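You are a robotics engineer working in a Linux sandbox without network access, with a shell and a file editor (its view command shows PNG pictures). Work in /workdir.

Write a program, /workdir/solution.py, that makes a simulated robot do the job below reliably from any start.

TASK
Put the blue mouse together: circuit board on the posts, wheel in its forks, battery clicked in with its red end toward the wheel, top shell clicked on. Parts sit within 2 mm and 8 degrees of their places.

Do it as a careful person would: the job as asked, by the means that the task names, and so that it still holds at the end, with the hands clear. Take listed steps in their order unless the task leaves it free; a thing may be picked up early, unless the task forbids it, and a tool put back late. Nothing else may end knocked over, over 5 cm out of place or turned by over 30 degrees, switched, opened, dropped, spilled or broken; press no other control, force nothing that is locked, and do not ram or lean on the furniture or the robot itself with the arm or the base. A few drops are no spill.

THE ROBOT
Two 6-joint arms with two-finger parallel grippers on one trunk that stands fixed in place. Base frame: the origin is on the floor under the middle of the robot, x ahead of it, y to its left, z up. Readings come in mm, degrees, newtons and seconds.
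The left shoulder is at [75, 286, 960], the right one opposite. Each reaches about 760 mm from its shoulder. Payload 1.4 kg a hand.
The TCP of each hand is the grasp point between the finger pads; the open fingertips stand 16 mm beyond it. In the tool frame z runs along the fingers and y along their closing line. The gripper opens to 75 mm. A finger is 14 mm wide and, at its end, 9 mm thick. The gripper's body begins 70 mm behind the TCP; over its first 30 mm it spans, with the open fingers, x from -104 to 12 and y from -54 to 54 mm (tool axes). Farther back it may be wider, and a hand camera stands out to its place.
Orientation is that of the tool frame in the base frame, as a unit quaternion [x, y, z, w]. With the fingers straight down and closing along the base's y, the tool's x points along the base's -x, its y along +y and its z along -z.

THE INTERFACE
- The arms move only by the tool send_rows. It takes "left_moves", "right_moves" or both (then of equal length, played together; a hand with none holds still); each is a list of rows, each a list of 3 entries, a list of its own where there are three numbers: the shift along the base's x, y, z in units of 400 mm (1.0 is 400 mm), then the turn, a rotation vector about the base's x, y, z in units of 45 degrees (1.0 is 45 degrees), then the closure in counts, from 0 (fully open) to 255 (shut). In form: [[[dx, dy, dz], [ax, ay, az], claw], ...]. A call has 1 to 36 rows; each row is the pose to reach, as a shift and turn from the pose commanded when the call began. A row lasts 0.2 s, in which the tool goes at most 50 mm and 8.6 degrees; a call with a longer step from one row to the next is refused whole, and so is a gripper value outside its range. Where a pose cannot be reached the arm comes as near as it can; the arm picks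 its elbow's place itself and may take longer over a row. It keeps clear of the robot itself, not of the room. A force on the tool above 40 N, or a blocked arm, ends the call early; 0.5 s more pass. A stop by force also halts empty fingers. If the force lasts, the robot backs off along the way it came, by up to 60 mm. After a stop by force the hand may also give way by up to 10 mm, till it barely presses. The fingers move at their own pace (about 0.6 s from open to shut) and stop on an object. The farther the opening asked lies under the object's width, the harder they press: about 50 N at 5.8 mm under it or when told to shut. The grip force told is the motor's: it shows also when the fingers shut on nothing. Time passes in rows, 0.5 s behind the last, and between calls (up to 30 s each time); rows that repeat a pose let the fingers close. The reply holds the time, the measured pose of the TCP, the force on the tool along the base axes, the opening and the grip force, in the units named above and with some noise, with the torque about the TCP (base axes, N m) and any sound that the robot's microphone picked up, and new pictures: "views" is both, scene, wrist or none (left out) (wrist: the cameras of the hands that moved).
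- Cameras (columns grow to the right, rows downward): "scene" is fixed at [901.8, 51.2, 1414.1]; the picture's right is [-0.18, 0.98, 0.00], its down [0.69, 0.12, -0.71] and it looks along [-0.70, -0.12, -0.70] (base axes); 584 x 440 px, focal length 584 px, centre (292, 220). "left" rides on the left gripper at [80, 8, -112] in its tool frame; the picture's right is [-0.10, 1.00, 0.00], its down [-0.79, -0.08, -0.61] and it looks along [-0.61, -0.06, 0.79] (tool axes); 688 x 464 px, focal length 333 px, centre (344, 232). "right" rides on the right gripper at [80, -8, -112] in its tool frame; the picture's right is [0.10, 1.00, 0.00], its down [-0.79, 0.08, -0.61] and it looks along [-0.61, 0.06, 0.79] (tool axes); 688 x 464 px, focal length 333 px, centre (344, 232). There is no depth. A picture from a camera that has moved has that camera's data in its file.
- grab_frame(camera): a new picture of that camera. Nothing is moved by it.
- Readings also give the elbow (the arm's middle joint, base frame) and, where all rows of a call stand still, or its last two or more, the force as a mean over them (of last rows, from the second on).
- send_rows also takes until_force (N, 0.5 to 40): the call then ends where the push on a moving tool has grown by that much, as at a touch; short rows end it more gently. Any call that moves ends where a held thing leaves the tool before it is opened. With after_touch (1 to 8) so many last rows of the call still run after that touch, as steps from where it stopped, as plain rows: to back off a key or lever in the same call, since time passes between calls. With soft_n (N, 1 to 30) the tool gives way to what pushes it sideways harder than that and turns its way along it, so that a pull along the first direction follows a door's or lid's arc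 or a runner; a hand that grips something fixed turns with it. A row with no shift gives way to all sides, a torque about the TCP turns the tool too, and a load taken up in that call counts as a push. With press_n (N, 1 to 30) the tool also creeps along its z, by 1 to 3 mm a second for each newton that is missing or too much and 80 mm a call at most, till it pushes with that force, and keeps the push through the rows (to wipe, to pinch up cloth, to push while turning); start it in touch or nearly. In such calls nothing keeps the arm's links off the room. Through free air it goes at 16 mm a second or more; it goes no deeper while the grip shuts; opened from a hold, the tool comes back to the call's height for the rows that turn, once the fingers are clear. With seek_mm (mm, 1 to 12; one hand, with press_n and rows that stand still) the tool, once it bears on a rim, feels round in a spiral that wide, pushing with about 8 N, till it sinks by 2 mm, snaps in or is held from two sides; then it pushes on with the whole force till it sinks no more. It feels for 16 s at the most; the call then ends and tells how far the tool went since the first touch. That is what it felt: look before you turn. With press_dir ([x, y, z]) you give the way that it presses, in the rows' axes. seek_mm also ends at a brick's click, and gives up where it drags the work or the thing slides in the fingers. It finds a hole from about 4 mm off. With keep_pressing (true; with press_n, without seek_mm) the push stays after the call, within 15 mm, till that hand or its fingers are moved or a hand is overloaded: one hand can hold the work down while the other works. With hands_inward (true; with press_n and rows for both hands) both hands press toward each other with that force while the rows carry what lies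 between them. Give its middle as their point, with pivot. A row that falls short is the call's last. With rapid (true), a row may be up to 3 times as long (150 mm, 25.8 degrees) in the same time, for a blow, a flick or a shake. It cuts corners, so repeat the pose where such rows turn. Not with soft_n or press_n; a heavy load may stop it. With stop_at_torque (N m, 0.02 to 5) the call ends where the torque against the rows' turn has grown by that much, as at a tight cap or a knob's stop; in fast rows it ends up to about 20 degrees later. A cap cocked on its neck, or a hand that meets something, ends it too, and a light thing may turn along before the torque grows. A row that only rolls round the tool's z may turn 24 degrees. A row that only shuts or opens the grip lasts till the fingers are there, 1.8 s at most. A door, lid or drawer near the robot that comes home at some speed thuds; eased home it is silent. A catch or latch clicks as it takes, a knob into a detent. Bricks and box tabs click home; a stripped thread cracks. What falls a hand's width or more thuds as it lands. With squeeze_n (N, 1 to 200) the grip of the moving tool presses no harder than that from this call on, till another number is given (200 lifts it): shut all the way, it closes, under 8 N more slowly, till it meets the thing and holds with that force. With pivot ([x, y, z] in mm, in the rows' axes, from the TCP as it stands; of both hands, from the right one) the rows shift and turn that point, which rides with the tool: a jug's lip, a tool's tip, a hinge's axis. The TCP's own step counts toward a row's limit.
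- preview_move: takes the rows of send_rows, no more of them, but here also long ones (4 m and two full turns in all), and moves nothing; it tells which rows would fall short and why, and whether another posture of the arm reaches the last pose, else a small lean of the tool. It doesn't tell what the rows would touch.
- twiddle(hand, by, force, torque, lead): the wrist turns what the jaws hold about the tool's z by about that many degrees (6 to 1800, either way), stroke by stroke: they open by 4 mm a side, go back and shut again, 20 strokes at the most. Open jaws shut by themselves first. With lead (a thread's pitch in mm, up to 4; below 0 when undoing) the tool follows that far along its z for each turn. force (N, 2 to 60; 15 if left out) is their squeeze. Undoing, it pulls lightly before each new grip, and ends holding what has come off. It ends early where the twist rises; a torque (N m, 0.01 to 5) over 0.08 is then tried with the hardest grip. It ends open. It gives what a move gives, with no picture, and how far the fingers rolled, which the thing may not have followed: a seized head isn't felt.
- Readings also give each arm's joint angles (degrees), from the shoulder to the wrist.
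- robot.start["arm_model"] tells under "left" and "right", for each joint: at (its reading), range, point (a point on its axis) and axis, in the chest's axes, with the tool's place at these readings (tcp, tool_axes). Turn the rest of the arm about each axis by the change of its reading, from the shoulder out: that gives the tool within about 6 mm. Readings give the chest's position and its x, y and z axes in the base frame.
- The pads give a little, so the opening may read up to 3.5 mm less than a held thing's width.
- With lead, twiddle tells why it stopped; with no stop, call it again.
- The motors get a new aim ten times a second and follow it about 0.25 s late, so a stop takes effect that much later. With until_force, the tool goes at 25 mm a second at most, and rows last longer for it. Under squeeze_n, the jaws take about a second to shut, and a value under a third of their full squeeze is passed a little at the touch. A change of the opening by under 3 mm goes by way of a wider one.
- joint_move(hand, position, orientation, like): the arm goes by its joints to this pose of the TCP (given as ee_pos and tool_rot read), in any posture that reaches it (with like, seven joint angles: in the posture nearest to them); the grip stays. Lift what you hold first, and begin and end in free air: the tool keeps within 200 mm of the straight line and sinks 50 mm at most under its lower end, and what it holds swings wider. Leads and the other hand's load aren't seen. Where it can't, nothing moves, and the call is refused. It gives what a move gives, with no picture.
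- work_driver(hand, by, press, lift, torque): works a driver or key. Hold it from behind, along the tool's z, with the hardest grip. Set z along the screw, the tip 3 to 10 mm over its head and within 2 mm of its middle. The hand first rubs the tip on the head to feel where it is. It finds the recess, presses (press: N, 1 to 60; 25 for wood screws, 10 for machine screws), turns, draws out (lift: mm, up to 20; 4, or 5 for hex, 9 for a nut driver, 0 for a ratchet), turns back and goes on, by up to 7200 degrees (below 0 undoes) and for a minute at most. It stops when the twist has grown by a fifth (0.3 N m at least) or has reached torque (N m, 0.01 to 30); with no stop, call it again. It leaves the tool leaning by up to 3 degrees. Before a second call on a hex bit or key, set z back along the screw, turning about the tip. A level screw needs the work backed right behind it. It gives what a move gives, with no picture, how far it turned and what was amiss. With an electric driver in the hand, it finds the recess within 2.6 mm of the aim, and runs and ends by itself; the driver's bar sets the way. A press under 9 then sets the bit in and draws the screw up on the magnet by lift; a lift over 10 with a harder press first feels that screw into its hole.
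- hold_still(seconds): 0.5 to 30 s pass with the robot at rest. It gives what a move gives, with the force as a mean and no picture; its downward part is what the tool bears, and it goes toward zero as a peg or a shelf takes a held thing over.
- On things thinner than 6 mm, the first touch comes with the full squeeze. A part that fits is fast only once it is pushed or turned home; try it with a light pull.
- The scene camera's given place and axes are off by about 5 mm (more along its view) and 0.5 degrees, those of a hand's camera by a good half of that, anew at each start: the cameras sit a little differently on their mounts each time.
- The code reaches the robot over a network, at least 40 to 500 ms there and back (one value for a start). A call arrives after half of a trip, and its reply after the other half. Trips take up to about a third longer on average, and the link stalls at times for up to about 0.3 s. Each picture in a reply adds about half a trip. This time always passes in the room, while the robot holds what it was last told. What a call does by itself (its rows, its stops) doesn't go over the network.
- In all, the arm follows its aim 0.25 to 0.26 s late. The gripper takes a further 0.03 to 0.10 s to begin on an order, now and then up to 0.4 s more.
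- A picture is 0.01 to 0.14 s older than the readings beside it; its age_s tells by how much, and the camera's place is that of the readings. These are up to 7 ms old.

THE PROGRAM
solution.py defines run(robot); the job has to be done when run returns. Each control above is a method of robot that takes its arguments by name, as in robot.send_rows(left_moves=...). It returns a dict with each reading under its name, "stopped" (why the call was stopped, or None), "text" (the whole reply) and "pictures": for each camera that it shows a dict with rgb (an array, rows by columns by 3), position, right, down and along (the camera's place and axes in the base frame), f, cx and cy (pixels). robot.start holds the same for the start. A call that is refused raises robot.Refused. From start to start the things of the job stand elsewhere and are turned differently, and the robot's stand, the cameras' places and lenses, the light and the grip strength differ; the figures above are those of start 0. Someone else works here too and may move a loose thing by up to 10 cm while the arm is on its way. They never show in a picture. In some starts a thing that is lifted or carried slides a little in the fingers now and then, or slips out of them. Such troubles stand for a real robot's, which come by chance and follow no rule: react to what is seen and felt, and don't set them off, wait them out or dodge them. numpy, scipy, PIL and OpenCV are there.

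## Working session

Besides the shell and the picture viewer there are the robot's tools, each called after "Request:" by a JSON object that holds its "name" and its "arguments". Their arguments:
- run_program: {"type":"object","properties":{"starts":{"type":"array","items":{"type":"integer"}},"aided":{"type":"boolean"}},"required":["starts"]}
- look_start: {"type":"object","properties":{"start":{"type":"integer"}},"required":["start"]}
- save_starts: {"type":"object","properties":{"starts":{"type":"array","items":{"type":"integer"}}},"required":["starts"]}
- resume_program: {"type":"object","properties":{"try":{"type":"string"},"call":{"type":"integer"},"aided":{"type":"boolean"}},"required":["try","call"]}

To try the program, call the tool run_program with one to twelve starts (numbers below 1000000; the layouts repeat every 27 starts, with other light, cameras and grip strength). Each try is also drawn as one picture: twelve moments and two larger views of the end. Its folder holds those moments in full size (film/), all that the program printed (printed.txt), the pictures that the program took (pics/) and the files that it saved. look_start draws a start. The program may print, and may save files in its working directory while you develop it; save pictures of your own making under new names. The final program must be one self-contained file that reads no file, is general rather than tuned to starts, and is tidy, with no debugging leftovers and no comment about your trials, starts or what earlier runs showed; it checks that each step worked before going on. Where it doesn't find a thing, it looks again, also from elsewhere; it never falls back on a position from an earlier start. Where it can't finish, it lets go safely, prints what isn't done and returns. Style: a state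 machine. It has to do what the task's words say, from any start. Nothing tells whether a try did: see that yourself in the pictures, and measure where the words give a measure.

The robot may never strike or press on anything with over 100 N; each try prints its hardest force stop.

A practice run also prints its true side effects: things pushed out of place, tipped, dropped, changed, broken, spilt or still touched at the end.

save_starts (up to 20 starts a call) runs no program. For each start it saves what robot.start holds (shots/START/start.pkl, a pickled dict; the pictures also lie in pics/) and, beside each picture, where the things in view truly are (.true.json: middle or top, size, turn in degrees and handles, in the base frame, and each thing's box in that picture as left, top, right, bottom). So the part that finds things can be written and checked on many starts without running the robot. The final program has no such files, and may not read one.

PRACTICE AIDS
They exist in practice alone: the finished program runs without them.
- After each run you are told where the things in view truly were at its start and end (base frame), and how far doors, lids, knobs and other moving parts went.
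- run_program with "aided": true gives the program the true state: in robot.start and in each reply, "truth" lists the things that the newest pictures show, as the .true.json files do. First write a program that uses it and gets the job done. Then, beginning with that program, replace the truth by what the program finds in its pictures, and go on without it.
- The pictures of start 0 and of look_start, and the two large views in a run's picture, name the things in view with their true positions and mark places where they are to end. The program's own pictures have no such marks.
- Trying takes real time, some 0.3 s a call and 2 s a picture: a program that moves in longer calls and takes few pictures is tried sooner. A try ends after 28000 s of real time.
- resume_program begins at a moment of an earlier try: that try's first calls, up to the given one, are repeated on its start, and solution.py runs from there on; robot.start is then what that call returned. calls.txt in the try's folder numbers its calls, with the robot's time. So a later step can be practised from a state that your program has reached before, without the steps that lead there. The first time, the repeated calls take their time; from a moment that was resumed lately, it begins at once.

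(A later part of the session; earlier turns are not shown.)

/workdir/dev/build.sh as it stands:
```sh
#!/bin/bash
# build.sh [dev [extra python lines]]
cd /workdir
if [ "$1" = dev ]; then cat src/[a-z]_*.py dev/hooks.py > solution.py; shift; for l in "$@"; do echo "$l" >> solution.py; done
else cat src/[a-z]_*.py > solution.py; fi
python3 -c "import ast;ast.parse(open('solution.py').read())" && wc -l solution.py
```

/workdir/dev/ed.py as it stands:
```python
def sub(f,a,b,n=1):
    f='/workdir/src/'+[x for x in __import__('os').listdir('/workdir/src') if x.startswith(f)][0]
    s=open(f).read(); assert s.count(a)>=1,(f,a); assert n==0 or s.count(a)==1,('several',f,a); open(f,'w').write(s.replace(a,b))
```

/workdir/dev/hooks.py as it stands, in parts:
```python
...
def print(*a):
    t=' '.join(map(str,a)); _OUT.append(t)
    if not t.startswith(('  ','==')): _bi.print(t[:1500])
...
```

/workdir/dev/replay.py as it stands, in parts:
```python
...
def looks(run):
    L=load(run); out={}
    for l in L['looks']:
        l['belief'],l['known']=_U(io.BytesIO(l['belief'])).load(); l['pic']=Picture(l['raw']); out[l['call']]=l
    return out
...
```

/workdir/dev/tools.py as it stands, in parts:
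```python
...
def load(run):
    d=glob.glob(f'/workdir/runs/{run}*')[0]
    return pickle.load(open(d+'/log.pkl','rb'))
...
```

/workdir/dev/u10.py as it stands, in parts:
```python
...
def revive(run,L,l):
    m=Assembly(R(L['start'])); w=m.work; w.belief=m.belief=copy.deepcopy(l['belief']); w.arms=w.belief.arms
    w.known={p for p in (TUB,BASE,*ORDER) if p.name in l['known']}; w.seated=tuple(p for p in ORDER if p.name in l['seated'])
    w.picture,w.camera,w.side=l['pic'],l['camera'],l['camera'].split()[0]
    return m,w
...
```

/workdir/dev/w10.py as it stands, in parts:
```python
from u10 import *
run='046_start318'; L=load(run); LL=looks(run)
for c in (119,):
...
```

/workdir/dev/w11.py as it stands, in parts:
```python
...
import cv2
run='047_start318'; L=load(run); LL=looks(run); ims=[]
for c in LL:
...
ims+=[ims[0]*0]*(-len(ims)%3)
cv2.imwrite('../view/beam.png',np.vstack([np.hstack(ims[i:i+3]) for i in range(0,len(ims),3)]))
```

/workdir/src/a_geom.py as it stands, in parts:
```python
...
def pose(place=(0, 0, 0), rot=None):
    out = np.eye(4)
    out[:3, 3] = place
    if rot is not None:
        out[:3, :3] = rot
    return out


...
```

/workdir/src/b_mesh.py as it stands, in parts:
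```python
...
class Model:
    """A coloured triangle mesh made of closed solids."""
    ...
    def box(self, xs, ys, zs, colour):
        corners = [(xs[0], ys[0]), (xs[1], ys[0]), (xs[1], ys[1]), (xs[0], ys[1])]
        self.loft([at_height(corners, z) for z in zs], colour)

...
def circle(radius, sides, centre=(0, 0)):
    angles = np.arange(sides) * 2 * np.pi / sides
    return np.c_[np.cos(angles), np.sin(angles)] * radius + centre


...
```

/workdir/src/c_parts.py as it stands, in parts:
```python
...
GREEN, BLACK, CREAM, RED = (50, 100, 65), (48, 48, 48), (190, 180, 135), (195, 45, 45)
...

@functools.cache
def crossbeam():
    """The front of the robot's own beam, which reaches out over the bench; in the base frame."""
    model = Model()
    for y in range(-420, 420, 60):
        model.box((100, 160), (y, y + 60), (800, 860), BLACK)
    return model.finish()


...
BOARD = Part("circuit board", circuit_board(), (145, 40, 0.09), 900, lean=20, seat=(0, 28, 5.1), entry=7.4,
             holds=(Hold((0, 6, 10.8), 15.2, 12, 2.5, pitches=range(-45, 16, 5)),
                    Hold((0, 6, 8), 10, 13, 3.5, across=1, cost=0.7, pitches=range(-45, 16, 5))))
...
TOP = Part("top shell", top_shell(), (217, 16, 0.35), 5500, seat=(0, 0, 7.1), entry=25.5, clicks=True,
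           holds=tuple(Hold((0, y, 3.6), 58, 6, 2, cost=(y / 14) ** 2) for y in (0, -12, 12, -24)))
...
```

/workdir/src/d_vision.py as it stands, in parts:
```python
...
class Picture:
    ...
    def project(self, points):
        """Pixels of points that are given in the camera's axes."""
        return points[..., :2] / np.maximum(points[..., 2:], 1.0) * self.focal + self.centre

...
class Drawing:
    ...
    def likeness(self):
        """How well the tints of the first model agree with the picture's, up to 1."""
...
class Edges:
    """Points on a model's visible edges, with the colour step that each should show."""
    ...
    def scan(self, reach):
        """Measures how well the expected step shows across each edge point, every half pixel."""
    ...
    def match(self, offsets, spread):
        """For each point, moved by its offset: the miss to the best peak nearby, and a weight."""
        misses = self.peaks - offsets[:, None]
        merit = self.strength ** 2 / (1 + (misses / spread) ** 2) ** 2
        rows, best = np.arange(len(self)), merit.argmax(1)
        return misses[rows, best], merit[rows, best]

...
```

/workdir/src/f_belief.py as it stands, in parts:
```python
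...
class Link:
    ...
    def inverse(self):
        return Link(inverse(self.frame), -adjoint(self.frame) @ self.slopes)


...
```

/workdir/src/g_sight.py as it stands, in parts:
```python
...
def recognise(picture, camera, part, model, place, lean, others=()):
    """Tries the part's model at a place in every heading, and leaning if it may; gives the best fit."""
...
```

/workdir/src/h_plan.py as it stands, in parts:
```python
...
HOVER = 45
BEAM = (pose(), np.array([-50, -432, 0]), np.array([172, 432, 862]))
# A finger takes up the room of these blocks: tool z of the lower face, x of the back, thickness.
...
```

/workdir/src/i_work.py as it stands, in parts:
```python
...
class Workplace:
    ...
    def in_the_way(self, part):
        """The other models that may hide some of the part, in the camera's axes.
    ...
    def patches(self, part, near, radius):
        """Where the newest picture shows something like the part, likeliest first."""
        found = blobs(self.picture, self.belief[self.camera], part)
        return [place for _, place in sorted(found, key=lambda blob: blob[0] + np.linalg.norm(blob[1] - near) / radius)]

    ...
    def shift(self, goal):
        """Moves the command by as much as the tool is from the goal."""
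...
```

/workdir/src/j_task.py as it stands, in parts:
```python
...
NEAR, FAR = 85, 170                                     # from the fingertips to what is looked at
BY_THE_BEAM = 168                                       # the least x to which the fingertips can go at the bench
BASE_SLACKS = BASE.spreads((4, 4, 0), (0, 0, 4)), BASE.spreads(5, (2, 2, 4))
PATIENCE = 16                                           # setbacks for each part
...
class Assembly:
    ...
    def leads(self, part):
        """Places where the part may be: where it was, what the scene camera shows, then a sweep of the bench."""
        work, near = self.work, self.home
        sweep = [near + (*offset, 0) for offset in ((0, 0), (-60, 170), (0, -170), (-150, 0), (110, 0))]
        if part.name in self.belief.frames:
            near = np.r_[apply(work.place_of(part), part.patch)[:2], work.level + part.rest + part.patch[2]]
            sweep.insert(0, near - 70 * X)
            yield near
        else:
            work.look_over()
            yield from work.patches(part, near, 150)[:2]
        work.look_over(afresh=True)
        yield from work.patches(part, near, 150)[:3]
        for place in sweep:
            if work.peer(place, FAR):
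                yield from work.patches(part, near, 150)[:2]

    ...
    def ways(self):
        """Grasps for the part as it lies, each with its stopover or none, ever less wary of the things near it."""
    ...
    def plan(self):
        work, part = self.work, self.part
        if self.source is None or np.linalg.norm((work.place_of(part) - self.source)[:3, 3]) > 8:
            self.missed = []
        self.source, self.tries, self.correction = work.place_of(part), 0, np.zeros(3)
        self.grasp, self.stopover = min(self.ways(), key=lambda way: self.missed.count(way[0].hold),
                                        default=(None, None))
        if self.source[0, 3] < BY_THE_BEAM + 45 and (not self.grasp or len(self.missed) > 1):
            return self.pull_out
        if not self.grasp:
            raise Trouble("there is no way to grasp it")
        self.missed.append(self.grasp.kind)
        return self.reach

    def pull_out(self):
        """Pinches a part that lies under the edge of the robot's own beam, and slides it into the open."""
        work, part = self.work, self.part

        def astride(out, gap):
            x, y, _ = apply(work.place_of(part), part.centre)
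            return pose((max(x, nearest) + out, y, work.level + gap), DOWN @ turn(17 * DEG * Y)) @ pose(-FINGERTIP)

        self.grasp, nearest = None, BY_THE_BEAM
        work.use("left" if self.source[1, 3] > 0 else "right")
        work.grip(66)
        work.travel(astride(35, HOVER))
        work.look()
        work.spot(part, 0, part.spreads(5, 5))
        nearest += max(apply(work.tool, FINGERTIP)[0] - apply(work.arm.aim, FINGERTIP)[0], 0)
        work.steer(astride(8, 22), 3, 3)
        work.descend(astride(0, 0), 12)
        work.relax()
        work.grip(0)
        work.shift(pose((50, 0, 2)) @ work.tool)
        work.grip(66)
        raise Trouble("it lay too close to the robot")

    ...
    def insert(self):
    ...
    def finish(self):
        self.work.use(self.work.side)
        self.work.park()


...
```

```bash
cd /workdir/dev; cat > w12.py <<'EOF'
from u10 import *
import cv2, lib
ims=[]
def beam(x,z):
    model = Model()
    for y in range(-420, 420, 60): model.box((100, x), (y, y + 60), (z, 860), BLACK)
    return model.finish()
for run,cs in (('047_start318',(51,109,112)),('047_start24',(81,)),('046_start318',(119,))):
  L=load(run); LL=looks(run)
  for c in cs:
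    c=min(LL,key=lambda k:abs(k-c)); m,w=revive(run,L,LL[c]); w.known.discard(BOARD); cam=w.belief[w.camera]; pic=w.picture
    pl=w.patches(BOARD,np.array([160,190,773]),100)
    out=[]
    for x in (160,164,168,172):
        oth=w.in_the_way(BOARD)[:-1]+[(beam(x,800),inverse(cam))]
        f=recognise(pic,cam,BOARD,BOARD.model,pl[0],20,oth); e=Edges(pic,BOARD.model,f.frame,oth)
        out.append('%d: %.2f n%d like %.2f %s'%(x,f.score,f.count,e.drawing.likeness(),(cam@f.frame)[:3,3].round()))
        if x in(160,168):
            cc=pic.project(f.frame[:3,3]); s=5; lo=cc-np.array([33,28]); im=cv2.warpAffine((255*(pic.rgb[:,:,::-1]/255.)**.6).astype(np.uint8),np.array([[s,0,-lo[0]*s],[0,s,-lo[1]*s]]),(330,280),flags=cv2.INTER_CUBIC)
            e.scan(3); ww=e.match(np.zeros(len(e)),1.2)[1]
            for u,k in zip((e.pixels-lo)*s,ww): cv2.circle(im,tuple(np.round(u).astype(int)),1,(0,255,0) if k>0.2 else (0,0,255),-1)
            ims.append(im)
    print(run,c,' | '.join(out))
cv2.imwrite('../view/beam.png',np.vstack([np.hstack(ims[0::2]),np.hstack(ims[1::2])]))
EOF
python3 w12.py
```

```text
047_start318 51 160: 0.09 n185 like 0.51 [158. 201. 762.] | 164: 0.88 n119 like 0.73 [158. 201. 762.] | 168: 0.94 n97 like 0.81 [158. 201. 762.] | 172: 1.13 n55 like 0.88 [158. 201. 761.]
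047_start318 109 160: 0.72 n201 like 0.75 [152. 182. 766.] | 164: 0.76 n183 like 0.78 [151. 183. 764.] | 168: 0.74 n158 like 0.80 [151. 183. 764.] | 172: 0.81 n126 like 0.84 [151. 183. 764.]
047_start318 112 160: 0.11 n223 like 0.52 [158. 200. 762.] | 164: 0.48 n208 like 0.62 [158. 200. 762.] | 168: 0.88 n157 like 0.70 [158. 200. 762.] | 172: 0.99 n91 like 0.75 [158. 200. 762.]
047_start24 82 160: 0.10 n170 like 0.51 [175. 192. 763.] | 164: 0.63 n120 like 0.66 [174. 191. 764.] | 168: 0.84 n88 like 0.71 [174. 191. 764.] | 172: 1.03 n34 like 0.72 [174. 189. 766.]
046_start318 119 160: 0.24 n332 like 0.59 [153. 182. 761.] | 164: 0.40 n279 like 0.63 [153. 182. 761.] | 168: 0.69 n245 like 0.72 [153. 182. 761.] | 172: 0.80 n213 like 0.81 [153. 182. 760.]
```

View /workdir/view/beam.png

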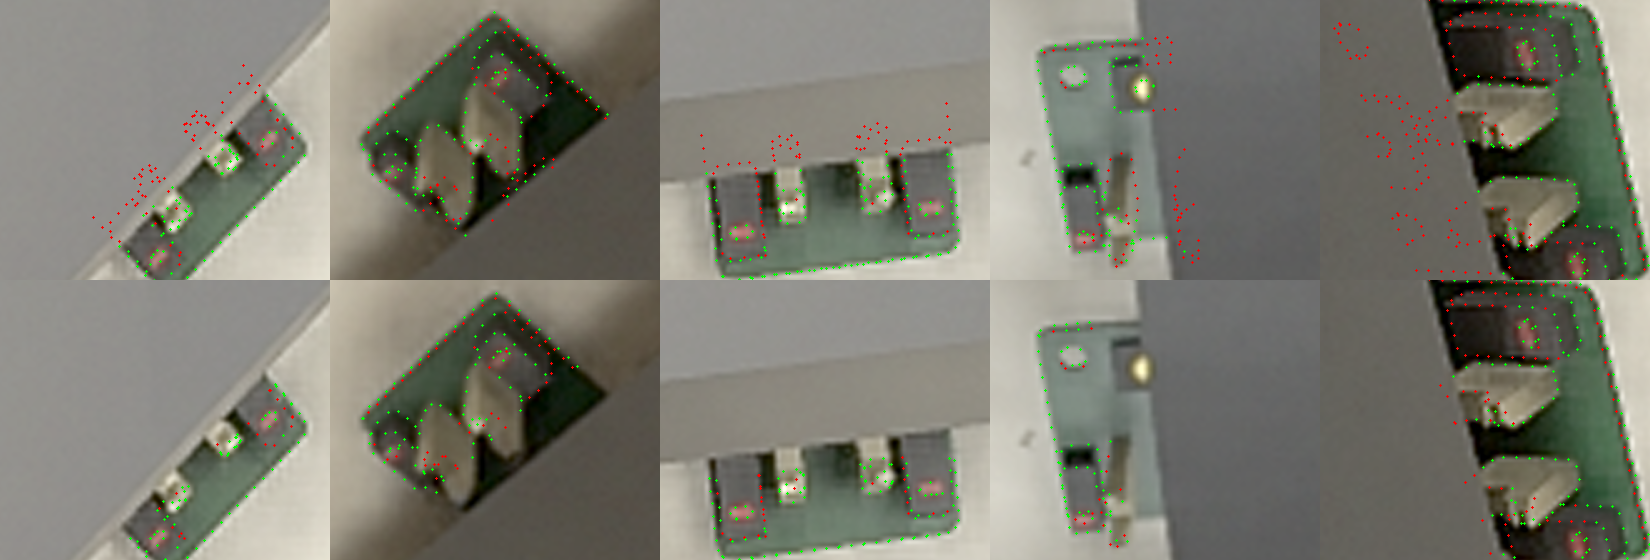

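```bash
cd /workdir/dev; cat > /tmp/x.py <<'EOF'
from ed import sub
sub('c', '''    """The front of the robot's own beam, which reaches out over the bench; in the base frame."""''',
 '''    """The front of the robot's own beam, which reaches out over the bench; in the base frame, with a margin."""''')
sub('c', "model.box((100, 160), (y, y + 60)", "model.box((100, BEAM_FRONT), (y, y + 60)")
sub('c', '''@functools.cache
def crossbeam():''', '''BEAM_FRONT = 168


@functools.cache
def crossbeam():''')
sub('h', "np.array([172, 432, 862])", "np.array([BEAM_FRONT + 4, 432, 862])")
sub('j', "BY_THE_BEAM = 168                                       # the least x to which the fingertips can go at the bench\n", "")
sub('j', "sweep.insert(0, near - 70 * X)", "sweep.insert(0, np.r_[max(near[0] - 70, BEAM_FRONT + 25), near[1:]])")
sub('j', '''        if self.source[0, 3] < BY_THE_BEAM + 45 and (not self.grasp or len(self.missed) > 1):
            return self.pull_out
''', '')
sub('j', '''        self.grasp, self.stopover = min(self.ways()''', '''        if part is not TOP and self.source[0, 3] < BEAM_FRONT + 25 + 10 * min(self.setbacks[part], 3):
            return self.pull_out
        self.grasp, self.stopover = min(self.ways()''')
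sub('j', "        self.grasp, nearest = None, BY_THE_BEAM\n", "        nearest = BEAM_FRONT\n")
sub('j', "work.shift(pose((50, 0, 2)) @ work.tool)", "work.shift(pose((55, 0, 3)) @ work.tool)")
EOF
PYTHONPATH=. python3 /tmp/x.py; cd /workdir; dev/build.sh dev "BURY=(152,174)"
```

```text
2114 solution.py
```

Request:
{"name": "run_program", "arguments": {"starts": [318,328,343,345,356,375]}}

```text
start 318: the program ran to its end; ended at 344 s after 168 calls; force stops 0; side effects: none; picture: runs/048_start318/film.png
truly, at the start (base frame, mm): mouse circuit board middle [265.0, 168.0, 769.0], turned -65.0 degrees; orange scroll wheel middle [421.0, 124.0, 777.0], turned -45.0 degrees; mouse battery middle [496.0, -1.0, 771.0], turned -45.0 degrees; blue top shell middle [541.0, -46.0, 778.0], turned -45.0 degrees; yellow screwdriver middle [342.0, 340.0, 766.0], turned 129.0 degrees; smartphone middle [422.0, 360.0, 764.0], turned -55.0 degrees; 8 mm case screw middle [517.0, 215.0, 772.0], turned 153.0 degrees; 6 mm case screw middle [516.0, 252.0, 767.0], turned -83.0 degrees; 6 mm case screw middle [520.0, 239.0, 767.0], turned 91.0 degrees; 6 mm case screw middle [523.0, 227.0, 767.0], turned 164.0 degrees; screw tub middle [535.0, 226.0, 787.0], turned -45.0 degrees; 6 mm case screw middle [526.0, 239.0, 768.0], turned -177.0 degrees; 8 mm case screw middle [537.0, 221.0, 773.0], turned 155.0 degrees; 6 mm case screw middle [532.0, 257.0, 767.0], turned 125.0 degrees; mouse bottom shell middle [445.0, 49.0, 772.0], turned -45.0 degrees; 6 mm case screw middle [541.0, 249.0, 769.0], turned 90.0 degrees
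truly, at the end (base frame, mm): mouse circuit board middle [149.0, 268.0, 769.0], turned -80.0 degrees; orange scroll wheel middle [413.0, 143.0, 777.0], turned -47.0 degrees; mouse battery middle [486.0, 13.0, 771.0], turned -47.0 degrees; blue top shell middle [528.0, -32.0, 778.0], turned -47.0 degrees; green screwdriver middle [333.0, 492.0, 771.0], turned 43.0 degrees; yellow screwdriver middle [342.0, 340.0, 766.0], turned 129.0 degrees; smartphone middle [422.0, 360.0, 764.0], turned -55.0 degrees; keyboard receiver middle [251.0, 583.0, 789.0], turned 138.0 degrees; eraser middle [424.0, 450.0, 764.0], turned -43.0 degrees; monitor plug middle [313.0, 571.0, 767.0], turned 34.0 degrees; keypad phone middle [447.0, 513.0, 766.0], turned -58.0 degrees; wired mouse middle [497.0, 452.0, 779.0], turned -57.0 degrees; memory stick middle [574.0, 380.0, 823.0], turned -130.0 degrees; memory stick middle [586.0, 382.0, 820.0], turned 51.0 degrees; screw tub middle [535.0, 226.0, 787.0], turned -45.0 degrees; memory stick middle [467.0, 587.0, 762.0], turned -101.0 degrees
truly, parts that move: bench drawer slides from 0 (shut) to 300 (open) mm: 0 at the start, 0 to 0 on the way, 0 at the end; keyboard tray slides from 0 (shut) to 240 (open) mm: 0 at the start, 0 to 0 on the way, 0 at the end
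Setback with the circuit board: the circuit board was not found.
Setback with the circuit board: the circuit board was not found.
Setback with the circuit board: the arm fell short of a pose.
Setback with the circuit board: the arm fell short of a pose.
Setback with the circuit board: the arm fell short of a pose.
Setback with the circuit board: the arm fell short of a pose.
Setback with the circuit board: the arm fell short of a pose.
Setback with the circuit board: the arm fell short of a pose.
Setback with the circuit board: the arm fell short of a pose.
Setback with the circuit board: the arm fell short of a pose.
Setback with the circuit board: the arm fell short of a pose.
Setback with the circuit board: the arm fell short of a pose.
Setback with the circuit board: the arm fell short of a pose.
Setback with the circuit board: the arm fell short of a pose.
Setback with the circuit board: the arm fell short of a pose.
Setback with the circuit board: the arm fell short of a pose.
Setback with the circuit board: the arm fell short of a pose.
Not done: circuit board, wheel, battery, top shell.
END calls 168 t=344 cpu=48

start 328: the program ran to its end; ended at 1130 s after 466 calls; force stops 0; side effects: none; picture: runs/048_start328/film.png
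truly, at the start (base frame, mm): mouse circuit board middle [256.0, 174.0, 775.0], turned 24.0 degrees; orange scroll wheel middle [421.0, 195.0, 777.0], turned -45.0 degrees; mouse battery middle [496.0, 70.0, 771.0], turned -45.0 degrees; blue top shell middle [534.0, 11.0, 778.0], turned 123.0 degrees; mouse bottom shell middle [445.0, 120.0, 772.0], turned -45.0 degrees; shallow service tray middle [449.0, 117.0, 770.0], turned -45.0 degrees; yellow screwdriver middle [342.0, 410.0, 766.0], turned 129.0 degrees; 8 mm case screw middle [526.0, 282.0, 773.0], turned -108.0 degrees; screw tub middle [534.0, 297.0, 787.0], turned -45.0 degrees; 8 mm case screw middle [537.0, 292.0, 773.0], turned 155.0 degrees; 5 mm case screw middle [551.0, 267.0, 767.0], turned 57.0 degrees; 8 mm case screw middle [555.0, 302.0, 770.0], turned -50.0 degrees; smartphone middle [422.0, 431.0, 764.0], turned -55.0 degrees; 5 mm case screw middle [562.0, 287.0, 767.0], turned -99.0 degrees; bench drawer middle [428.0, 195.0, 661.0], slid to 0.0 (shut 0.0, open 300.0); 8 mm case screw middle [569.0, 306.0, 767.0], turned -87.0 degrees
truly, at the end (base frame, mm): mouse circuit board middle [199.0, 183.0, 772.0], turned -91.0 degrees; orange scroll wheel middle [384.0, 235.0, 777.0], turned -48.0 degrees; mouse battery middle [453.0, 107.0, 771.0], turned -48.0 degrees; blue top shell middle [490.0, 46.0, 778.0], turned 120.0 degrees; yellow screwdriver middle [342.0, 410.0, 766.0], turned 129.0 degrees; green screwdriver middle [333.0, 563.0, 771.0], turned 43.0 degrees; smartphone middle [422.0, 431.0, 764.0], turned -55.0 degrees; eraser middle [424.0, 521.0, 764.0], turned -43.0 degrees; mouse bottom shell middle [406.0, 159.0, 772.0], turned -48.0 degrees; shallow service tray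 middle [408.0, 156.0, 770.0], turned -48.0 degrees; screw tub middle [534.0, 297.0, 787.0], turned -45.0 degrees; keyboard receiver middle [251.0, 654.0, 789.0], turned 138.0 degrees; wired mouse middle [497.0, 523.0, 779.0], turned -57.0 degrees; monitor plug middle [313.0, 641.0, 767.0], turned 34.0 degrees; memory stick middle [574.0, 451.0, 823.0], turned -130.0 degrees; keypad phone middle [447.0, 584.0, 766.0], turned -58.0 degrees
truly, parts that move: bench drawer slides from 0 (shut) to 300 (open) mm: 0 at the start, 0 to 0 on the way, 0 at the end
Setback with the circuit board: the circuit board was not found.
Setback with the circuit board: the circuit board was not found.
Setback with the circuit board: the circuit board was not found.
Setback with the circuit board: the circuit board was not found.
Setback with the circuit board: the circuit board was not found.
Setback with the circuit board: the circuit board was not found.
Setback with the circuit board: the circuit board was not found.
Setback with the circuit board: the circuit board was not found.
Setback with the circuit board: the circuit board was not found.
Setback with the circuit board: the circuit board was not found.
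Setback with the circuit board: the circuit board was not found.
Setback with the circuit board: the circuit board was not found.
Setback with the circuit board: the circuit board was not found.
Setback with the circuit board: the circuit board was not found.
Setback with the circuit board: the circuit board was not found.
Setback with the circuit board: the circuit board was not found.
Setback with the circuit board: the circuit board was not found.
Not done: circuit board, wheel, battery, top shell.
END calls 466 t=1130 cpu=160

start 343: the program ran to its end; ended at 1217 s after 483 calls; force stops 0; side effects: none; picture: runs/048_start343/film.png
truly, at the start (base frame, mm): mouse circuit board middle [230.0, 164.0, 776.0], turned -138.0 degrees; orange scroll wheel middle [315.0, 89.0, 777.0], turned -45.0 degrees; mouse battery middle [390.0, -36.0, 771.0], turned -45.0 degrees; blue top shell middle [435.0, -81.0, 778.0], turned -45.0 degrees; 6 mm case screw middle [397.0, 187.0, 767.0], turned -123.0 degrees; 6 mm case screw middle [382.0, 212.0, 767.0], turned 114.0 degrees; 6 mm case screw middle [391.0, 202.0, 767.0], turned 163.0 degrees; 8 mm case screw middle [411.0, 180.0, 772.0], turned 153.0 degrees; 6 mm case screw middle [400.0, 181.0, 767.0], turned 129.0 degrees; 8 mm case screw middle [409.0, 169.0, 768.0], turned 166.0 degrees; 8 mm case screw middle [420.0, 175.0, 773.0], turned -108.0 degrees; 6 mm case screw middle [406.0, 175.0, 768.0], turned -98.0 degrees; 6 mm case screw middle [398.0, 198.0, 768.0], turned 48.0 degrees; 6 mm case screw middle [409.0, 185.0, 767.0], turned -33.0 degrees; screw tub middle [428.0, 191.0, 787.0], turned -45.0 degrees; 6 mm case screw middle [395.0, 212.0, 767.0], turned 51.0 degrees
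truly, at the end (base frame, mm): mouse circuit board middle [150.0, 181.0, 766.0], turned -108.0 degrees; orange scroll wheel middle [318.0, 68.0, 777.0], turned -44.0 degrees; mouse battery middle [399.0, -57.0, 771.0], turned -44.0 degrees; blue top shell middle [442.0, -98.0, 778.0], turned -44.0 degrees; smartphone middle [316.0, 325.0, 764.0], turned -55.0 degrees; green screwdriver middle [227.0, 457.0, 771.0], turned 43.0 degrees; yellow screwdriver middle [236.0, 304.0, 766.0], turned 129.0 degrees; eraser middle [318.0, 414.0, 764.0], turned -43.0 degrees; wired mouse middle [391.0, 417.0, 779.0], turned -57.0 degrees; memory stick middle [468.0, 345.0, 823.0], turned -130.0 degrees; keypad phone middle [341.0, 478.0, 766.0], turned -58.0 degrees; memory stick middle [480.0, 346.0, 820.0], turned 51.0 degrees; memory stick middle [483.0, 361.0, 817.0], turned -124.0 degrees; monitor plug middle [207.0, 535.0, 767.0], turned 34.0 degrees; memory stick middle [489.0, 369.0, 814.0], turned -124.0 degrees; memory stick middle [498.0, 317.0, 827.0], turned 52.0 degrees
truly, parts that move: bench drawer slides from 0 (shut) to 300 (open) mm: 0 at the start, 0 to 0 on the way, 0 at the end
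Setback with the circuit board: the circuit board was not found.
Setback with the circuit board: the circuit board was not found.
Setback with the circuit board: the circuit board was not found.
Setback with the circuit board: the circuit board was not found.
Setback with the circuit board: the circuit board was not found.
Setback with the circuit board: the circuit board was not found.
Setback with the circuit board: the circuit board was not found.
BURIED at about 163 204
Setback with the circuit board: it lay too close to the robot.
Setback with the circuit board: the circuit board was not found.
Setback with the circuit board: the circuit board was not found.
Setback with the circuit board: the circuit board was not found.
Setback with the circuit board: the circuit board was not found.
Setback with the circuit board: the arm fell short of a pose.
Setback with the circuit board: the circuit board was not found.
Setback with the circuit board: the circuit board was not found.
Setback with the circuit board: the circuit board was not found.
Setback with the circuit board: the arm fell short of a pose.
Not done: circuit board, wheel, battery, top shell.
END calls 483 t=1217 cpu=209

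start 345: the program ran to its end; ended at 545 s after 311 calls; force stops 0; side effects: none; picture: runs/048_start345/film.png
truly, at the start (base frame, mm): mouse circuit board middle [265.0, 168.0, 769.0], turned -65.0 degrees; orange scroll wheel middle [421.0, 124.0, 777.0], turned -45.0 degrees; mouse battery middle [496.0, -1.0, 771.0], turned -45.0 degrees; blue top shell middle [541.0, -46.0, 778.0], turned -45.0 degrees; yellow screwdriver middle [342.0, 340.0, 766.0], turned 129.0 degrees; mouse bottom shell middle [445.0, 50.0, 772.0], turned -45.0 degrees; shallow service tray middle [449.0, 46.0, 770.0], turned -45.0 degrees; 8 mm case screw middle [488.0, 228.0, 769.0], turned -135.0 degrees; 8 mm case screw middle [513.0, 189.0, 767.0], turned 60.0 degrees; 8 mm case screw middle [515.0, 204.0, 768.0], turned 166.0 degrees; 8 mm case screw middle [517.0, 194.0, 767.0], turned -108.0 degrees; 6 mm case screw middle [520.0, 239.0, 767.0], turned 91.0 degrees; smartphone middle [422.0, 360.0, 764.0], turned -55.0 degrees; 6 mm case screw middle [516.0, 253.0, 767.0], turned -83.0 degrees; screw tub middle [534.0, 226.0, 787.0], turned -45.0 degrees; 8 mm case screw middle [537.0, 221.0, 773.0], turned 155.0 degrees
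truly, at the end (base frame, mm): mouse circuit board middle [465.0, 70.0, 779.0], turned -45.0 degrees; orange scroll wheel middle [470.0, 74.0, 785.0], turned -45.0 degrees; mouse battery middle [430.0, 35.0, 775.0], turned -45.0 degrees; blue top shell middle [445.0, 51.0, 786.0], turned -45.0 degrees; green screwdriver middle [333.0, 492.0, 771.0], turned 43.0 degrees; yellow screwdriver middle [342.0, 340.0, 766.0], turned 129.0 degrees; smartphone middle [422.0, 360.0, 764.0], turned -55.0 degrees; eraser middle [424.0, 450.0, 764.0], turned -43.0 degrees; keypad phone middle [447.0, 514.0, 766.0], turned -58.0 degrees; wired mouse middle [497.0, 452.0, 779.0], turned -57.0 degrees; 8 mm case screw middle [488.0, 228.0, 769.0], turned -135.0 degrees; 6 mm case screw middle [516.0, 253.0, 767.0], turned -83.0 degrees; 6 mm case screw middle [523.0, 280.0, 767.0], turned 36.0 degrees; memory stick middle [574.0, 380.0, 823.0], turned -130.0 degrees; screw tub middle [534.0, 226.0, 787.0], turned -45.0 degrees; 6 mm case screw middle [540.0, 261.0, 767.0], turned 36.0 degrees
truly, parts that move: bench drawer slides from 0 (shut) to 300 (open) mm: 0 at the start, 0 to 0 on the way, 0 at the end
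Setback with the circuit board: the circuit board was not found.
Setback with the circuit board: the circuit board was not found.
BURIED at about 162 224
Setback with the circuit board: it lay too close to the robot.
Setback with the circuit board: it lay too close to the robot.
The mouse is put together.
END calls 311 t=545 cpu=53

start 356: the program ran to its end; ended at 848 s after 527 calls; force stops 0; side effects: screw tub was pushed out of place; picture: runs/048_start356/film.png
truly, at the start (base frame, mm): mouse circuit board middle [235.0, 189.0, 769.0], turned 88.0 degrees; orange scroll wheel middle [315.0, 89.0, 777.0], turned -45.0 degrees; mouse battery middle [390.0, -36.0, 771.0], turned -45.0 degrees; blue top shell middle [435.0, -81.0, 778.0], turned -45.0 degrees; 8 mm case screw middle [382.0, 193.0, 769.0], turned -135.0 degrees; 6 mm case screw middle [394.0, 171.0, 767.0], turned -145.0 degrees; 6 mm case screw middle [382.0, 212.0, 767.0], turned 114.0 degrees; 6 mm case screw middle [391.0, 202.0, 767.0], turned 163.0 degrees; 6 mm case screw middle [397.0, 187.0, 767.0], turned -123.0 degrees; 8 mm case screw middle [411.0, 180.0, 772.0], turned 153.0 degrees; 6 mm case screw middle [400.0, 181.0, 767.0], turned 129.0 degrees; 6 mm case screw middle [398.0, 198.0, 768.0], turned 48.0 degrees; 8 mm case screw middle [420.0, 175.0, 773.0], turned -108.0 degrees; 8 mm case screw middle [409.0, 169.0, 768.0], turned 166.0 degrees; 6 mm case screw middle [395.0, 212.0, 767.0], turned 51.0 degrees; 8 mm case screw middle [407.0, 153.0, 767.0], turned 60.0 degrees
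truly, at the end (base frame, mm): orange scroll wheel middle [342.0, 58.0, 785.0], turned -103.0 degrees; blue top shell middle [309.0, 64.0, 786.0], turned -101.0 degrees; yellow screwdriver middle [235.0, 316.0, 766.0], turned 142.0 degrees; smartphone middle [316.0, 325.0, 764.0], turned -55.0 degrees; green screwdriver middle [227.0, 457.0, 771.0], turned 43.0 degrees; eraser middle [318.0, 414.0, 764.0], turned -43.0 degrees; wired mouse middle [391.0, 417.0, 779.0], turned -57.0 degrees; memory stick middle [470.0, 345.0, 823.0], turned -128.0 degrees; screw tub middle [507.0, 210.0, 787.0], turned -38.0 degrees; shallow service tray middle [315.0, 69.0, 770.0], turned -101.0 degrees; mouse bottom shell middle [309.0, 64.0, 772.0], turned -101.0 degrees; 5 mm case screw middle [553.0, 225.0, 767.0], turned -99.0 degrees; bench drawer middle [322.0, 89.0, 661.0], slid to 0.0 (shut 0.0, open 300.0)
truly, parts that move: bench drawer slides from 0 (shut) to 300 (open) mm: 0 at the start, 0 to 0 on the way, 0 at the end
BURIED at about 162 200
Setback with the circuit board: it lay too close to the robot.
Setback with the circuit board: it lay too close to the robot.
Setback with the circuit board: it lay too close to the robot.
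Setback with the circuit board: it lay too close to the robot.
Setback with the circuit board: it lay too close to the robot.
Setback with the circuit board: it lay too close to the robot.
Setback with the circuit board: the bottom shell was not where it had been.
Setback with the circuit board: a pose is out of reach.
Setback with the circuit board: a pose is out of reach.
Setback with the circuit board: a pose is out of reach.
Setback with the circuit board: a pose is out of reach.
Setback with the circuit board: a pose is out of reach.
Setback with the wheel: it has stopped 15 mm above its seat.
Setback with the wheel: it has stopped 15 mm above its seat.
Setback with the wheel: it has stopped 15 mm above its seat.
Setback with the top shell: there was no room for a finger beside it.
Setback with the top shell: there was no room for a finger beside it.
The mouse is put together.
END calls 527 t=848 cpu=71

start 375: the program ran to its end; ended at 458 s after 259 calls; force stops 0; side effects: none; picture: runs/048_start375/film.png
truly, at the start (base frame, mm): mouse circuit board middle [253.0, 133.0, 769.0], turned -29.0 degrees; orange scroll wheel middle [350.0, 53.0, 777.0], turned -45.0 degrees; mouse battery middle [425.0, -72.0, 771.0], turned -45.0 degrees; blue top shell middle [470.0, -117.0, 778.0], turned -45.0 degrees; yellow screwdriver middle [271.0, 269.0, 766.0], turned 129.0 degrees; mouse bottom shell middle [375.0, -21.0, 772.0], turned -45.0 degrees; shallow service tray middle [378.0, -25.0, 770.0], turned -45.0 degrees; screw tub middle [464.0, 156.0, 787.0], turned -45.0 degrees; smartphone middle [351.0, 289.0, 764.0], turned -55.0 degrees; 8 mm case screw middle [467.0, 150.0, 773.0], turned 155.0 degrees; green screwdriver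 middle [262.0, 421.0, 771.0], turned 43.0 degrees; bench drawer middle [357.0, 53.0, 661.0], slid to 0.0 (shut 0.0, open 300.0); eraser middle [354.0, 379.0, 764.0], turned -43.0 degrees; wired mouse middle [426.0, 381.0, 779.0], turned -57.0 degrees; pink box middle [559.0, 315.0, 814.0], turned -40.0 degrees; keypad phone middle [376.0, 443.0, 766.0], turned -58.0 degrees
truly, at the end (base frame, mm): mouse circuit board middle [407.0, -6.0, 779.0], turned -46.0 degrees; orange scroll wheel middle [411.0, -2.0, 785.0], turned -46.0 degrees; mouse battery middle [371.0, -42.0, 775.0], turned -45.0 degrees; blue top shell middle [387.0, -26.0, 786.0], turned -46.0 degrees; green screwdriver middle [262.0, 421.0, 771.0], turned 43.0 degrees; yellow screwdriver middle [271.0, 269.0, 766.0], turned 129.0 degrees; smartphone middle [351.0, 289.0, 764.0], turned -55.0 degrees; keyboard receiver middle [180.0, 512.0, 789.0], turned 138.0 degrees; monitor plug middle [243.0, 500.0, 767.0], turned 34.0 degrees; cooler fan middle [118.0, 625.0, 822.0], turned to -0.0 degrees (shut 0.0, open 360.0); processor cooler middle [118.0, 625.0, 802.0], turned -42.0 degrees; screw tub middle [464.0, 156.0, 787.0], turned -45.0 degrees; pink box middle [559.0, 315.0, 814.0], turned -40.0 degrees; shallow service tray middle [395.0, -36.0, 770.0], turned -47.0 degrees; mouse bottom shell middle [387.0, -26.0, 772.0], turned -46.0 degrees
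truly, parts that move: bench drawer slides from 0 (shut) to 300 (open) mm: 0 at the start, 0 to 0 on the way, 0 at the end; cooler fan turns from 0 (shut) to 360 (open) degrees: -0 at the start, -0 to -0 on the way, -0 at the end
BURIED at about 167 138
Setback with the circuit board: the arm was stopped: stopped in row 8 (left hand): the held thing left the tool; the commanded pose is now the measured one.
Setback with the circuit board: the arm was stopped: stopped in row 8 (left hand): the held thing left the tool; the commanded pose is now the measured one.
The mouse is put together.
END calls 259 t=458 cpu=38
```

View /workdir/runs/048_start356/film.png

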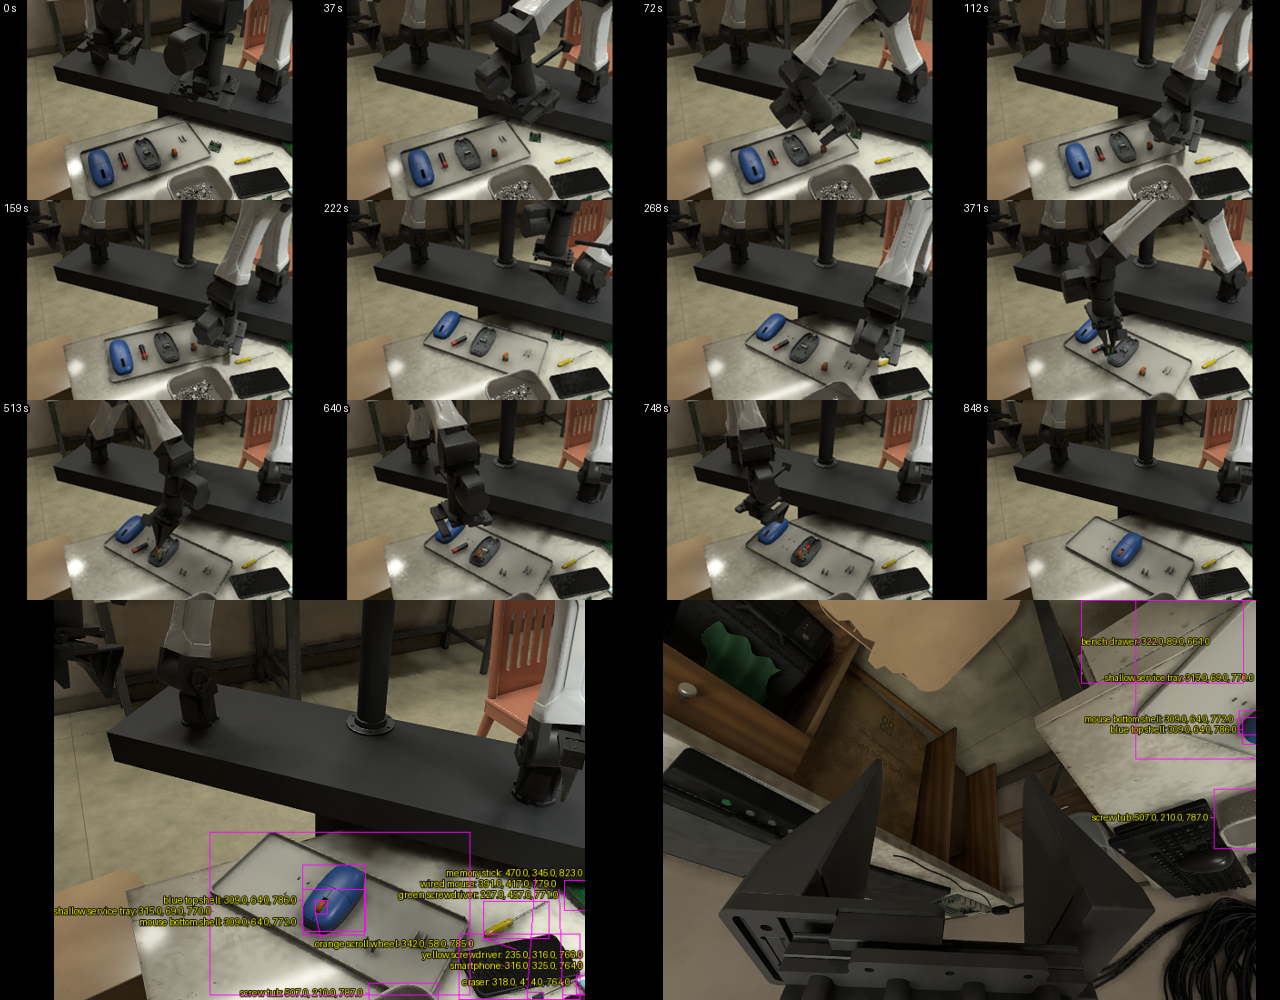

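```bash
cd /workdir; for s in 356 345 343; do echo "--- $s"; sed -n '/BURIED/,/== pick/p' runs/048_start$s/detail.txt | grep -E "^== pull|recognise circ.* [01]\.[3-9]|recognise circ.* 1\.|Setback|grip #[0-9]* 0.0|asked \[55|circuit board +(NO|ok)" | sed 's/  */ /g' | cut -c1-130 | awk '/== pull/{p=1} /Setback/{p=0} p||/recog|Setb/' | head -42; done
```

```text
--- 356
== pull_out circuit board #60 t=101 cpu=11
 circuit board ok *1.08 s0.9 d1.1 n102 [-252.6 -22.4 -6.6 -0.4 1.8 158.2] 0.1s
 grip #75 0.0 -> 0.1 45.8 F [0.1 0. 2.5]
 shift #76 asked [55. 0. 3.] went [58.2 -1.3 -0.2] twist 1.0 lead [ 2.2 2.1 -1.3] F [-2. 0.1 0.4] op 0.1
Setback with the circuit board: it lay too close to the robot.
 recognise circuit board [163.6 208.4 773.2] 1.03 n46 [154.1 207.4 762. ] 0.2s
 recognise circuit board [162.9 212.1 773.2] 1.05 n79 [153.1 208.1 759.4] 0.2s
== pull_out circuit board #82 t=137 cpu=13
 circuit board NO 1.29 s0.7 d1.4 n27 | 1.33 s0.3 d1.7 n25 [-265.4 -22.3 -4.2 4.5 5.8 174.1] 0.3s
 grip #99 0.0 -> 2.5 59.9 F [-0.1 -0.3 1. ]
 shift #100 asked [55. 0. 3.] went [55.1 3.4 0.8] twist 1.3 lead [ 0.2 -0.7 1.3] F [-2.3 0.1 -0.2] op 2.5
Setback with the circuit board: it lay too close to the robot.
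 recognise circuit board [158.6 236.1 773.2] 0.69 n101 [149.2 237.4 769.9] 0.2s
 recognise circuit board [161. 234.4 773.2] 1.30 n56 [150.8 232.4 761.5] 0.3s
== pull_out circuit board #108 t=188 cpu=17
 circuit board NO 1.41 s1.0 d2.0 n14 | 1.41 s0.4 d2.0 n14 [-283.8 -7. -4. 7. 2.8 146.9] 0.3s
 grip #123 0.0 -> 2.2 60.1 F [ 0.4 -0.7 0.9]
 shift #124 asked [55. 0. 3.] went [52.1 1.5 0.2] twist 0.8 lead [ 3.9 -0.9 2.3] F [-1.8 0.1 -1.1] op 2.2
Setback with the circuit board: it lay too close to the robot.
 recognise circuit board [166.2 251.7 773.2] 0.00 n0 [153.9 247.9 764.5] 0.8s
 recognise circuit board [151.4 231.4 766.4] 0.00 n0 [151.4 231.4 757.2] 0.5s
 recognise circuit board [164.6 253.7 773.2] 1.10 n41 [154.8 249.9 761.4] 0.2s
 recognise circuit board [161.3 253.4 773.2] 1.19 n96 [151.2 252.1 757.6] 0.2s
== pull_out circuit board #134 t=237 cpu=21
 circuit board NO 1.36 s1.0 d2.0 n28 | 1.37 s0.4 d2.0 n29 [-297.8 7.6 -5.3 4.2 6. 137.3] 0.2s
 grip #149 0.0 -> 0.0 42.8 F [ 1.5 -0.8 2.5]
 shift #150 asked [55. 0. 3.] went [49.6 2.4 1.6] twist 1.5 lead [ 4.8 0.2 -0.4] F [-2.5 0.4 -0.9] op 0.0
Setback with the circuit board: it lay too close to the robot.
 recognise circuit board [162.7 251.3 773.2] 1.10 n100 [151.8 252.5 758.7] 0.2s
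 recognise circuit board [161.1 253.2 773.2] 1.16 n49 [151.2 252. 759.2] 0.2s
== pull_out circuit board #157 t=275 cpu=24
 circuit board NO 0.00 s0.0 d0.0 n0 | 0.00 s0.0 d0.0 n0 [-300.8 4.5 -4.3 3.4 7.8 137.1] 0.3s
 grip #173 0.0 -> 9.4 60.6 F [ 0.8 0.4 -0.3]
 shift #174 asked [55. 0. 3.] went [47.5 -1.1 6.1] twist 1.3 lead [ 7.4 0.7 -3.2] F [-1.4 -0.4 0.6] op 9.4
Setback with the circuit board: it lay too close to the robot.
 recognise circuit board [202. 249.8 773.2] 1.05 n265 [198.5 251.8 755. ] 0.2s
 recognise circuit board [201.1 252.6 773.2] 1.01 n319 [199.8 251.4 755.9] 0.4s
== pull_out circuit board #181 t=312 cpu=26
 circuit board ok *1.05 s0.7 d0.9 n407 [-262.4 41.4 -6.7 1.3 1.3 137. ] 0.1s
 grip #197 0.0 -> 33.3 60.4 F [ 0.8 0.3 -0.3]
 shift #198 asked [55. 0. 3.] went [45.1 0.6 4.4] twist 2.5 lead [ 9.7 -0.6 -1.3] F [-2.3 -0.2 1.2] op 33.3
Setback with the circuit board: it lay too close to the robot.
--- 345
== pull_out circuit board #112 t=246 cpu=32
 circuit board NO 0.03 s1.4 d2.1 n121 | 0.03 s0.5 d2.2 n125 [-328.9 -112. -5.6 -2.4 0.4 -44.7] 0.5s
 grip #129 0.0 -> 30.7 58.0 F [-0. 0.4 0.7]
 shift #130 asked [55. 0. 3.] went [55.1 -2.2 1.7] twist 0.5 lead [0.4 2.1 0.7] F [-1.6 0.1 0.2] op 30.7
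Setback with the circuit board: it lay too close to the robot.
 recognise circuit board [212.2 224.3 773.2] 0.89 n267 [218.1 219.4 759.2] 0.3s
 recognise circuit board [212.2 222.9 773.2] 0.98 n355 [217.7 221. 761. ] 0.4s
== pull_out circuit board #136 t=286 cpu=35
 circuit board ok *0.94 s0.8 d0.8 n405 [-287.6 -74. -9.4 -0.6 0.9 -43.2] 0.1s
 grip #154 0.0 -> 33.6 57.5 F [-0.3 0.2 0.9]
 shift #155 asked [55. 0. 3.] went [56.3 -2. 2.7] twist 0.6 lead [-1.5 1.3 0.3] F [-2. 0. 0.3] op 33.6
Setback with the circuit board: it lay too close to the robot.
 recognise circuit board [265.8 222.9 773.2] 0.93 n249 [276.2 220.3 757.8] 0.2s
 recognise circuit board [268.2 222.1 773.2] 0.93 n344 [277. 219.5 760.5] 0.4s
--- 343
== pull_out circuit board #286 t=786 cpu=154
 circuit board NO 0.00 s0.1 d0.3 n122 | 0.37 s4.7 d23.2 n72 [-253.6 -12.1 1.4 0.2 1.9 -4. ] 0.5s
 grip #304 0.0 -> 0.0 38.1 F [ 0.1 -0.3 0.2]
 shift #305 asked [55. 0. 3.] went [54.2 -0.3 2.3] twist 0.1 lead [ 1. 1.5 -0.2] F [-1.7 0. 0.6] op 0.0
Setback with the circuit board: it lay too close to the robot.
 recognise circuit board [239. 282.7 773.2] 0.02 n238 [254.5 269. 765.5] 1.3s
 recognise circuit board [163.1 203.9 774.3] 0.00 n0 [141.7 201.6 765. ] 0.7s
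 recognise circuit board [364.4 217.2 773.2] 0.02 n177 [377.7 204.1 775.2] 1.7s
 recognise circuit board [246.9 277.3 773.2] 0.02 n300 [250.1 284.3 764.8] 1.3s
 recognise circuit board [ 315.1 -170.2 773.2] 0.02 n252 [ 326.8 -185.2 760.4] 1.3s
 recognise circuit board [ 343.8 -250.9 773.2] 0.02 n273 [ 352.1 -258.9 766.8] 1.3s
Setback with the circuit board: the circuit board was not found.
 recognise circuit board [163.2 204. 774.4] 0.00 n0 [141.4 202.3 765.1] 0.6s
 recognise circuit board [ 322.1 -173. 773.2] 0.02 n269 [ 328.1 -185.2 757.2] 1.3s
 recognise circuit board [ 343.7 -251.7 773.2] 0.02 n281 [ 353.8 -260.9 767.7] 1.3s
Setback with the circuit board: the circuit board was not found.
 recognise circuit board [150.6 219.7 773.2] 0.74 n43 [140.3 221.5 769.8] 0.2s
 recognise circuit board [153.6 181.9 773.2] 0.00 n0 [140.4 178.8 766.6] 0.8s
 recognise circuit board [146. 217.5 781.2] 0.00 n0 [140.9 199.9 774.4] 0.7s
 recognise circuit board [ 342.6 -251.4 773.2] 0.01 n268 [ 354.9 -249.4 766.5] 1.3s
Setback with the circuit board: the circuit board was not found.
 recognise circuit board [157.2 183.9 773.2] 0.00 n0 [144. 191.6 761.6] 0.6s
 recognise circuit board [146. 217.5 774.4] 0.00 n0 [146. 217.5 765.2] 0.6s
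 recognise circuit board [156.2 180.8 773.2] 0.00 n0 [142.1 175.9 766.6] 0.7s
 recognise circuit board [160. 176.9 773.2] 0.00 n0 [144.5 174. 766.2] 0.8s
 recognise circuit board [ 344.6 -251.3 773.2] 0.01 n258 [ 359.5 -250.1 768.9] 1.3s
Setback with the circuit board: the circuit board was not found.
 recognise circuit board [146. 217.5 774.4] 0.00 n0 [146. 217.5 765.2] 0.6s
 recognise circuit board [151.7 220.6 773.2] 0.91 n53 [141.1 223.6 772. ] 0.8s
Setback with the circuit board: the arm fell short of a pose.
 recognise circuit board [149.1 216.6 774.4] 0.00 n0 [149.1 216.6 765.2] 0.5s
 recognise circuit board [155.5 181.6 773.2] 0.00 n0 [142.2 181.1 765.4] 0.7s
 recognise circuit board [159.6 178.1 773.2] 0.00 n0 [142.4 181.8 766. ] 0.8s
 recognise circuit board [ 325.4 -177. 773.2] 0.02 n267 [ 331.7 -196.8 757.6] 1.3s
 recognise circuit board [ 342.8 -252.1 773.2] 0.02 n272 [ 358.8 -229. 770.7] 1.3s
Setback with the circuit board: the circuit board was not found.
 recognise circuit board [151.7 219. 773.2] 0.42 n88 [147.2 216.2 767.8] 1.0s
 recognise circuit board [149.1 216.6 774.4] 0.24 n82 [143. 222.6 771.5] 0.9s
 recognise circuit board [154. 182. 773.2] 0.00 n0 [141.2 179. 766.5] 0.8s
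 recognise circuit board [147.7 212.4 783.1] 0.00 n0 [142.7 200.2 775.7] 0.7s
 recognise circuit board [152. 220.1 773.2] 0.79 n60 [141.6 223.7 771.3] 0.9s
 recognise circuit board [149.4 216.7 786. ] 0.00 n0 [149.4 216.7 776.8] 0.7s
```

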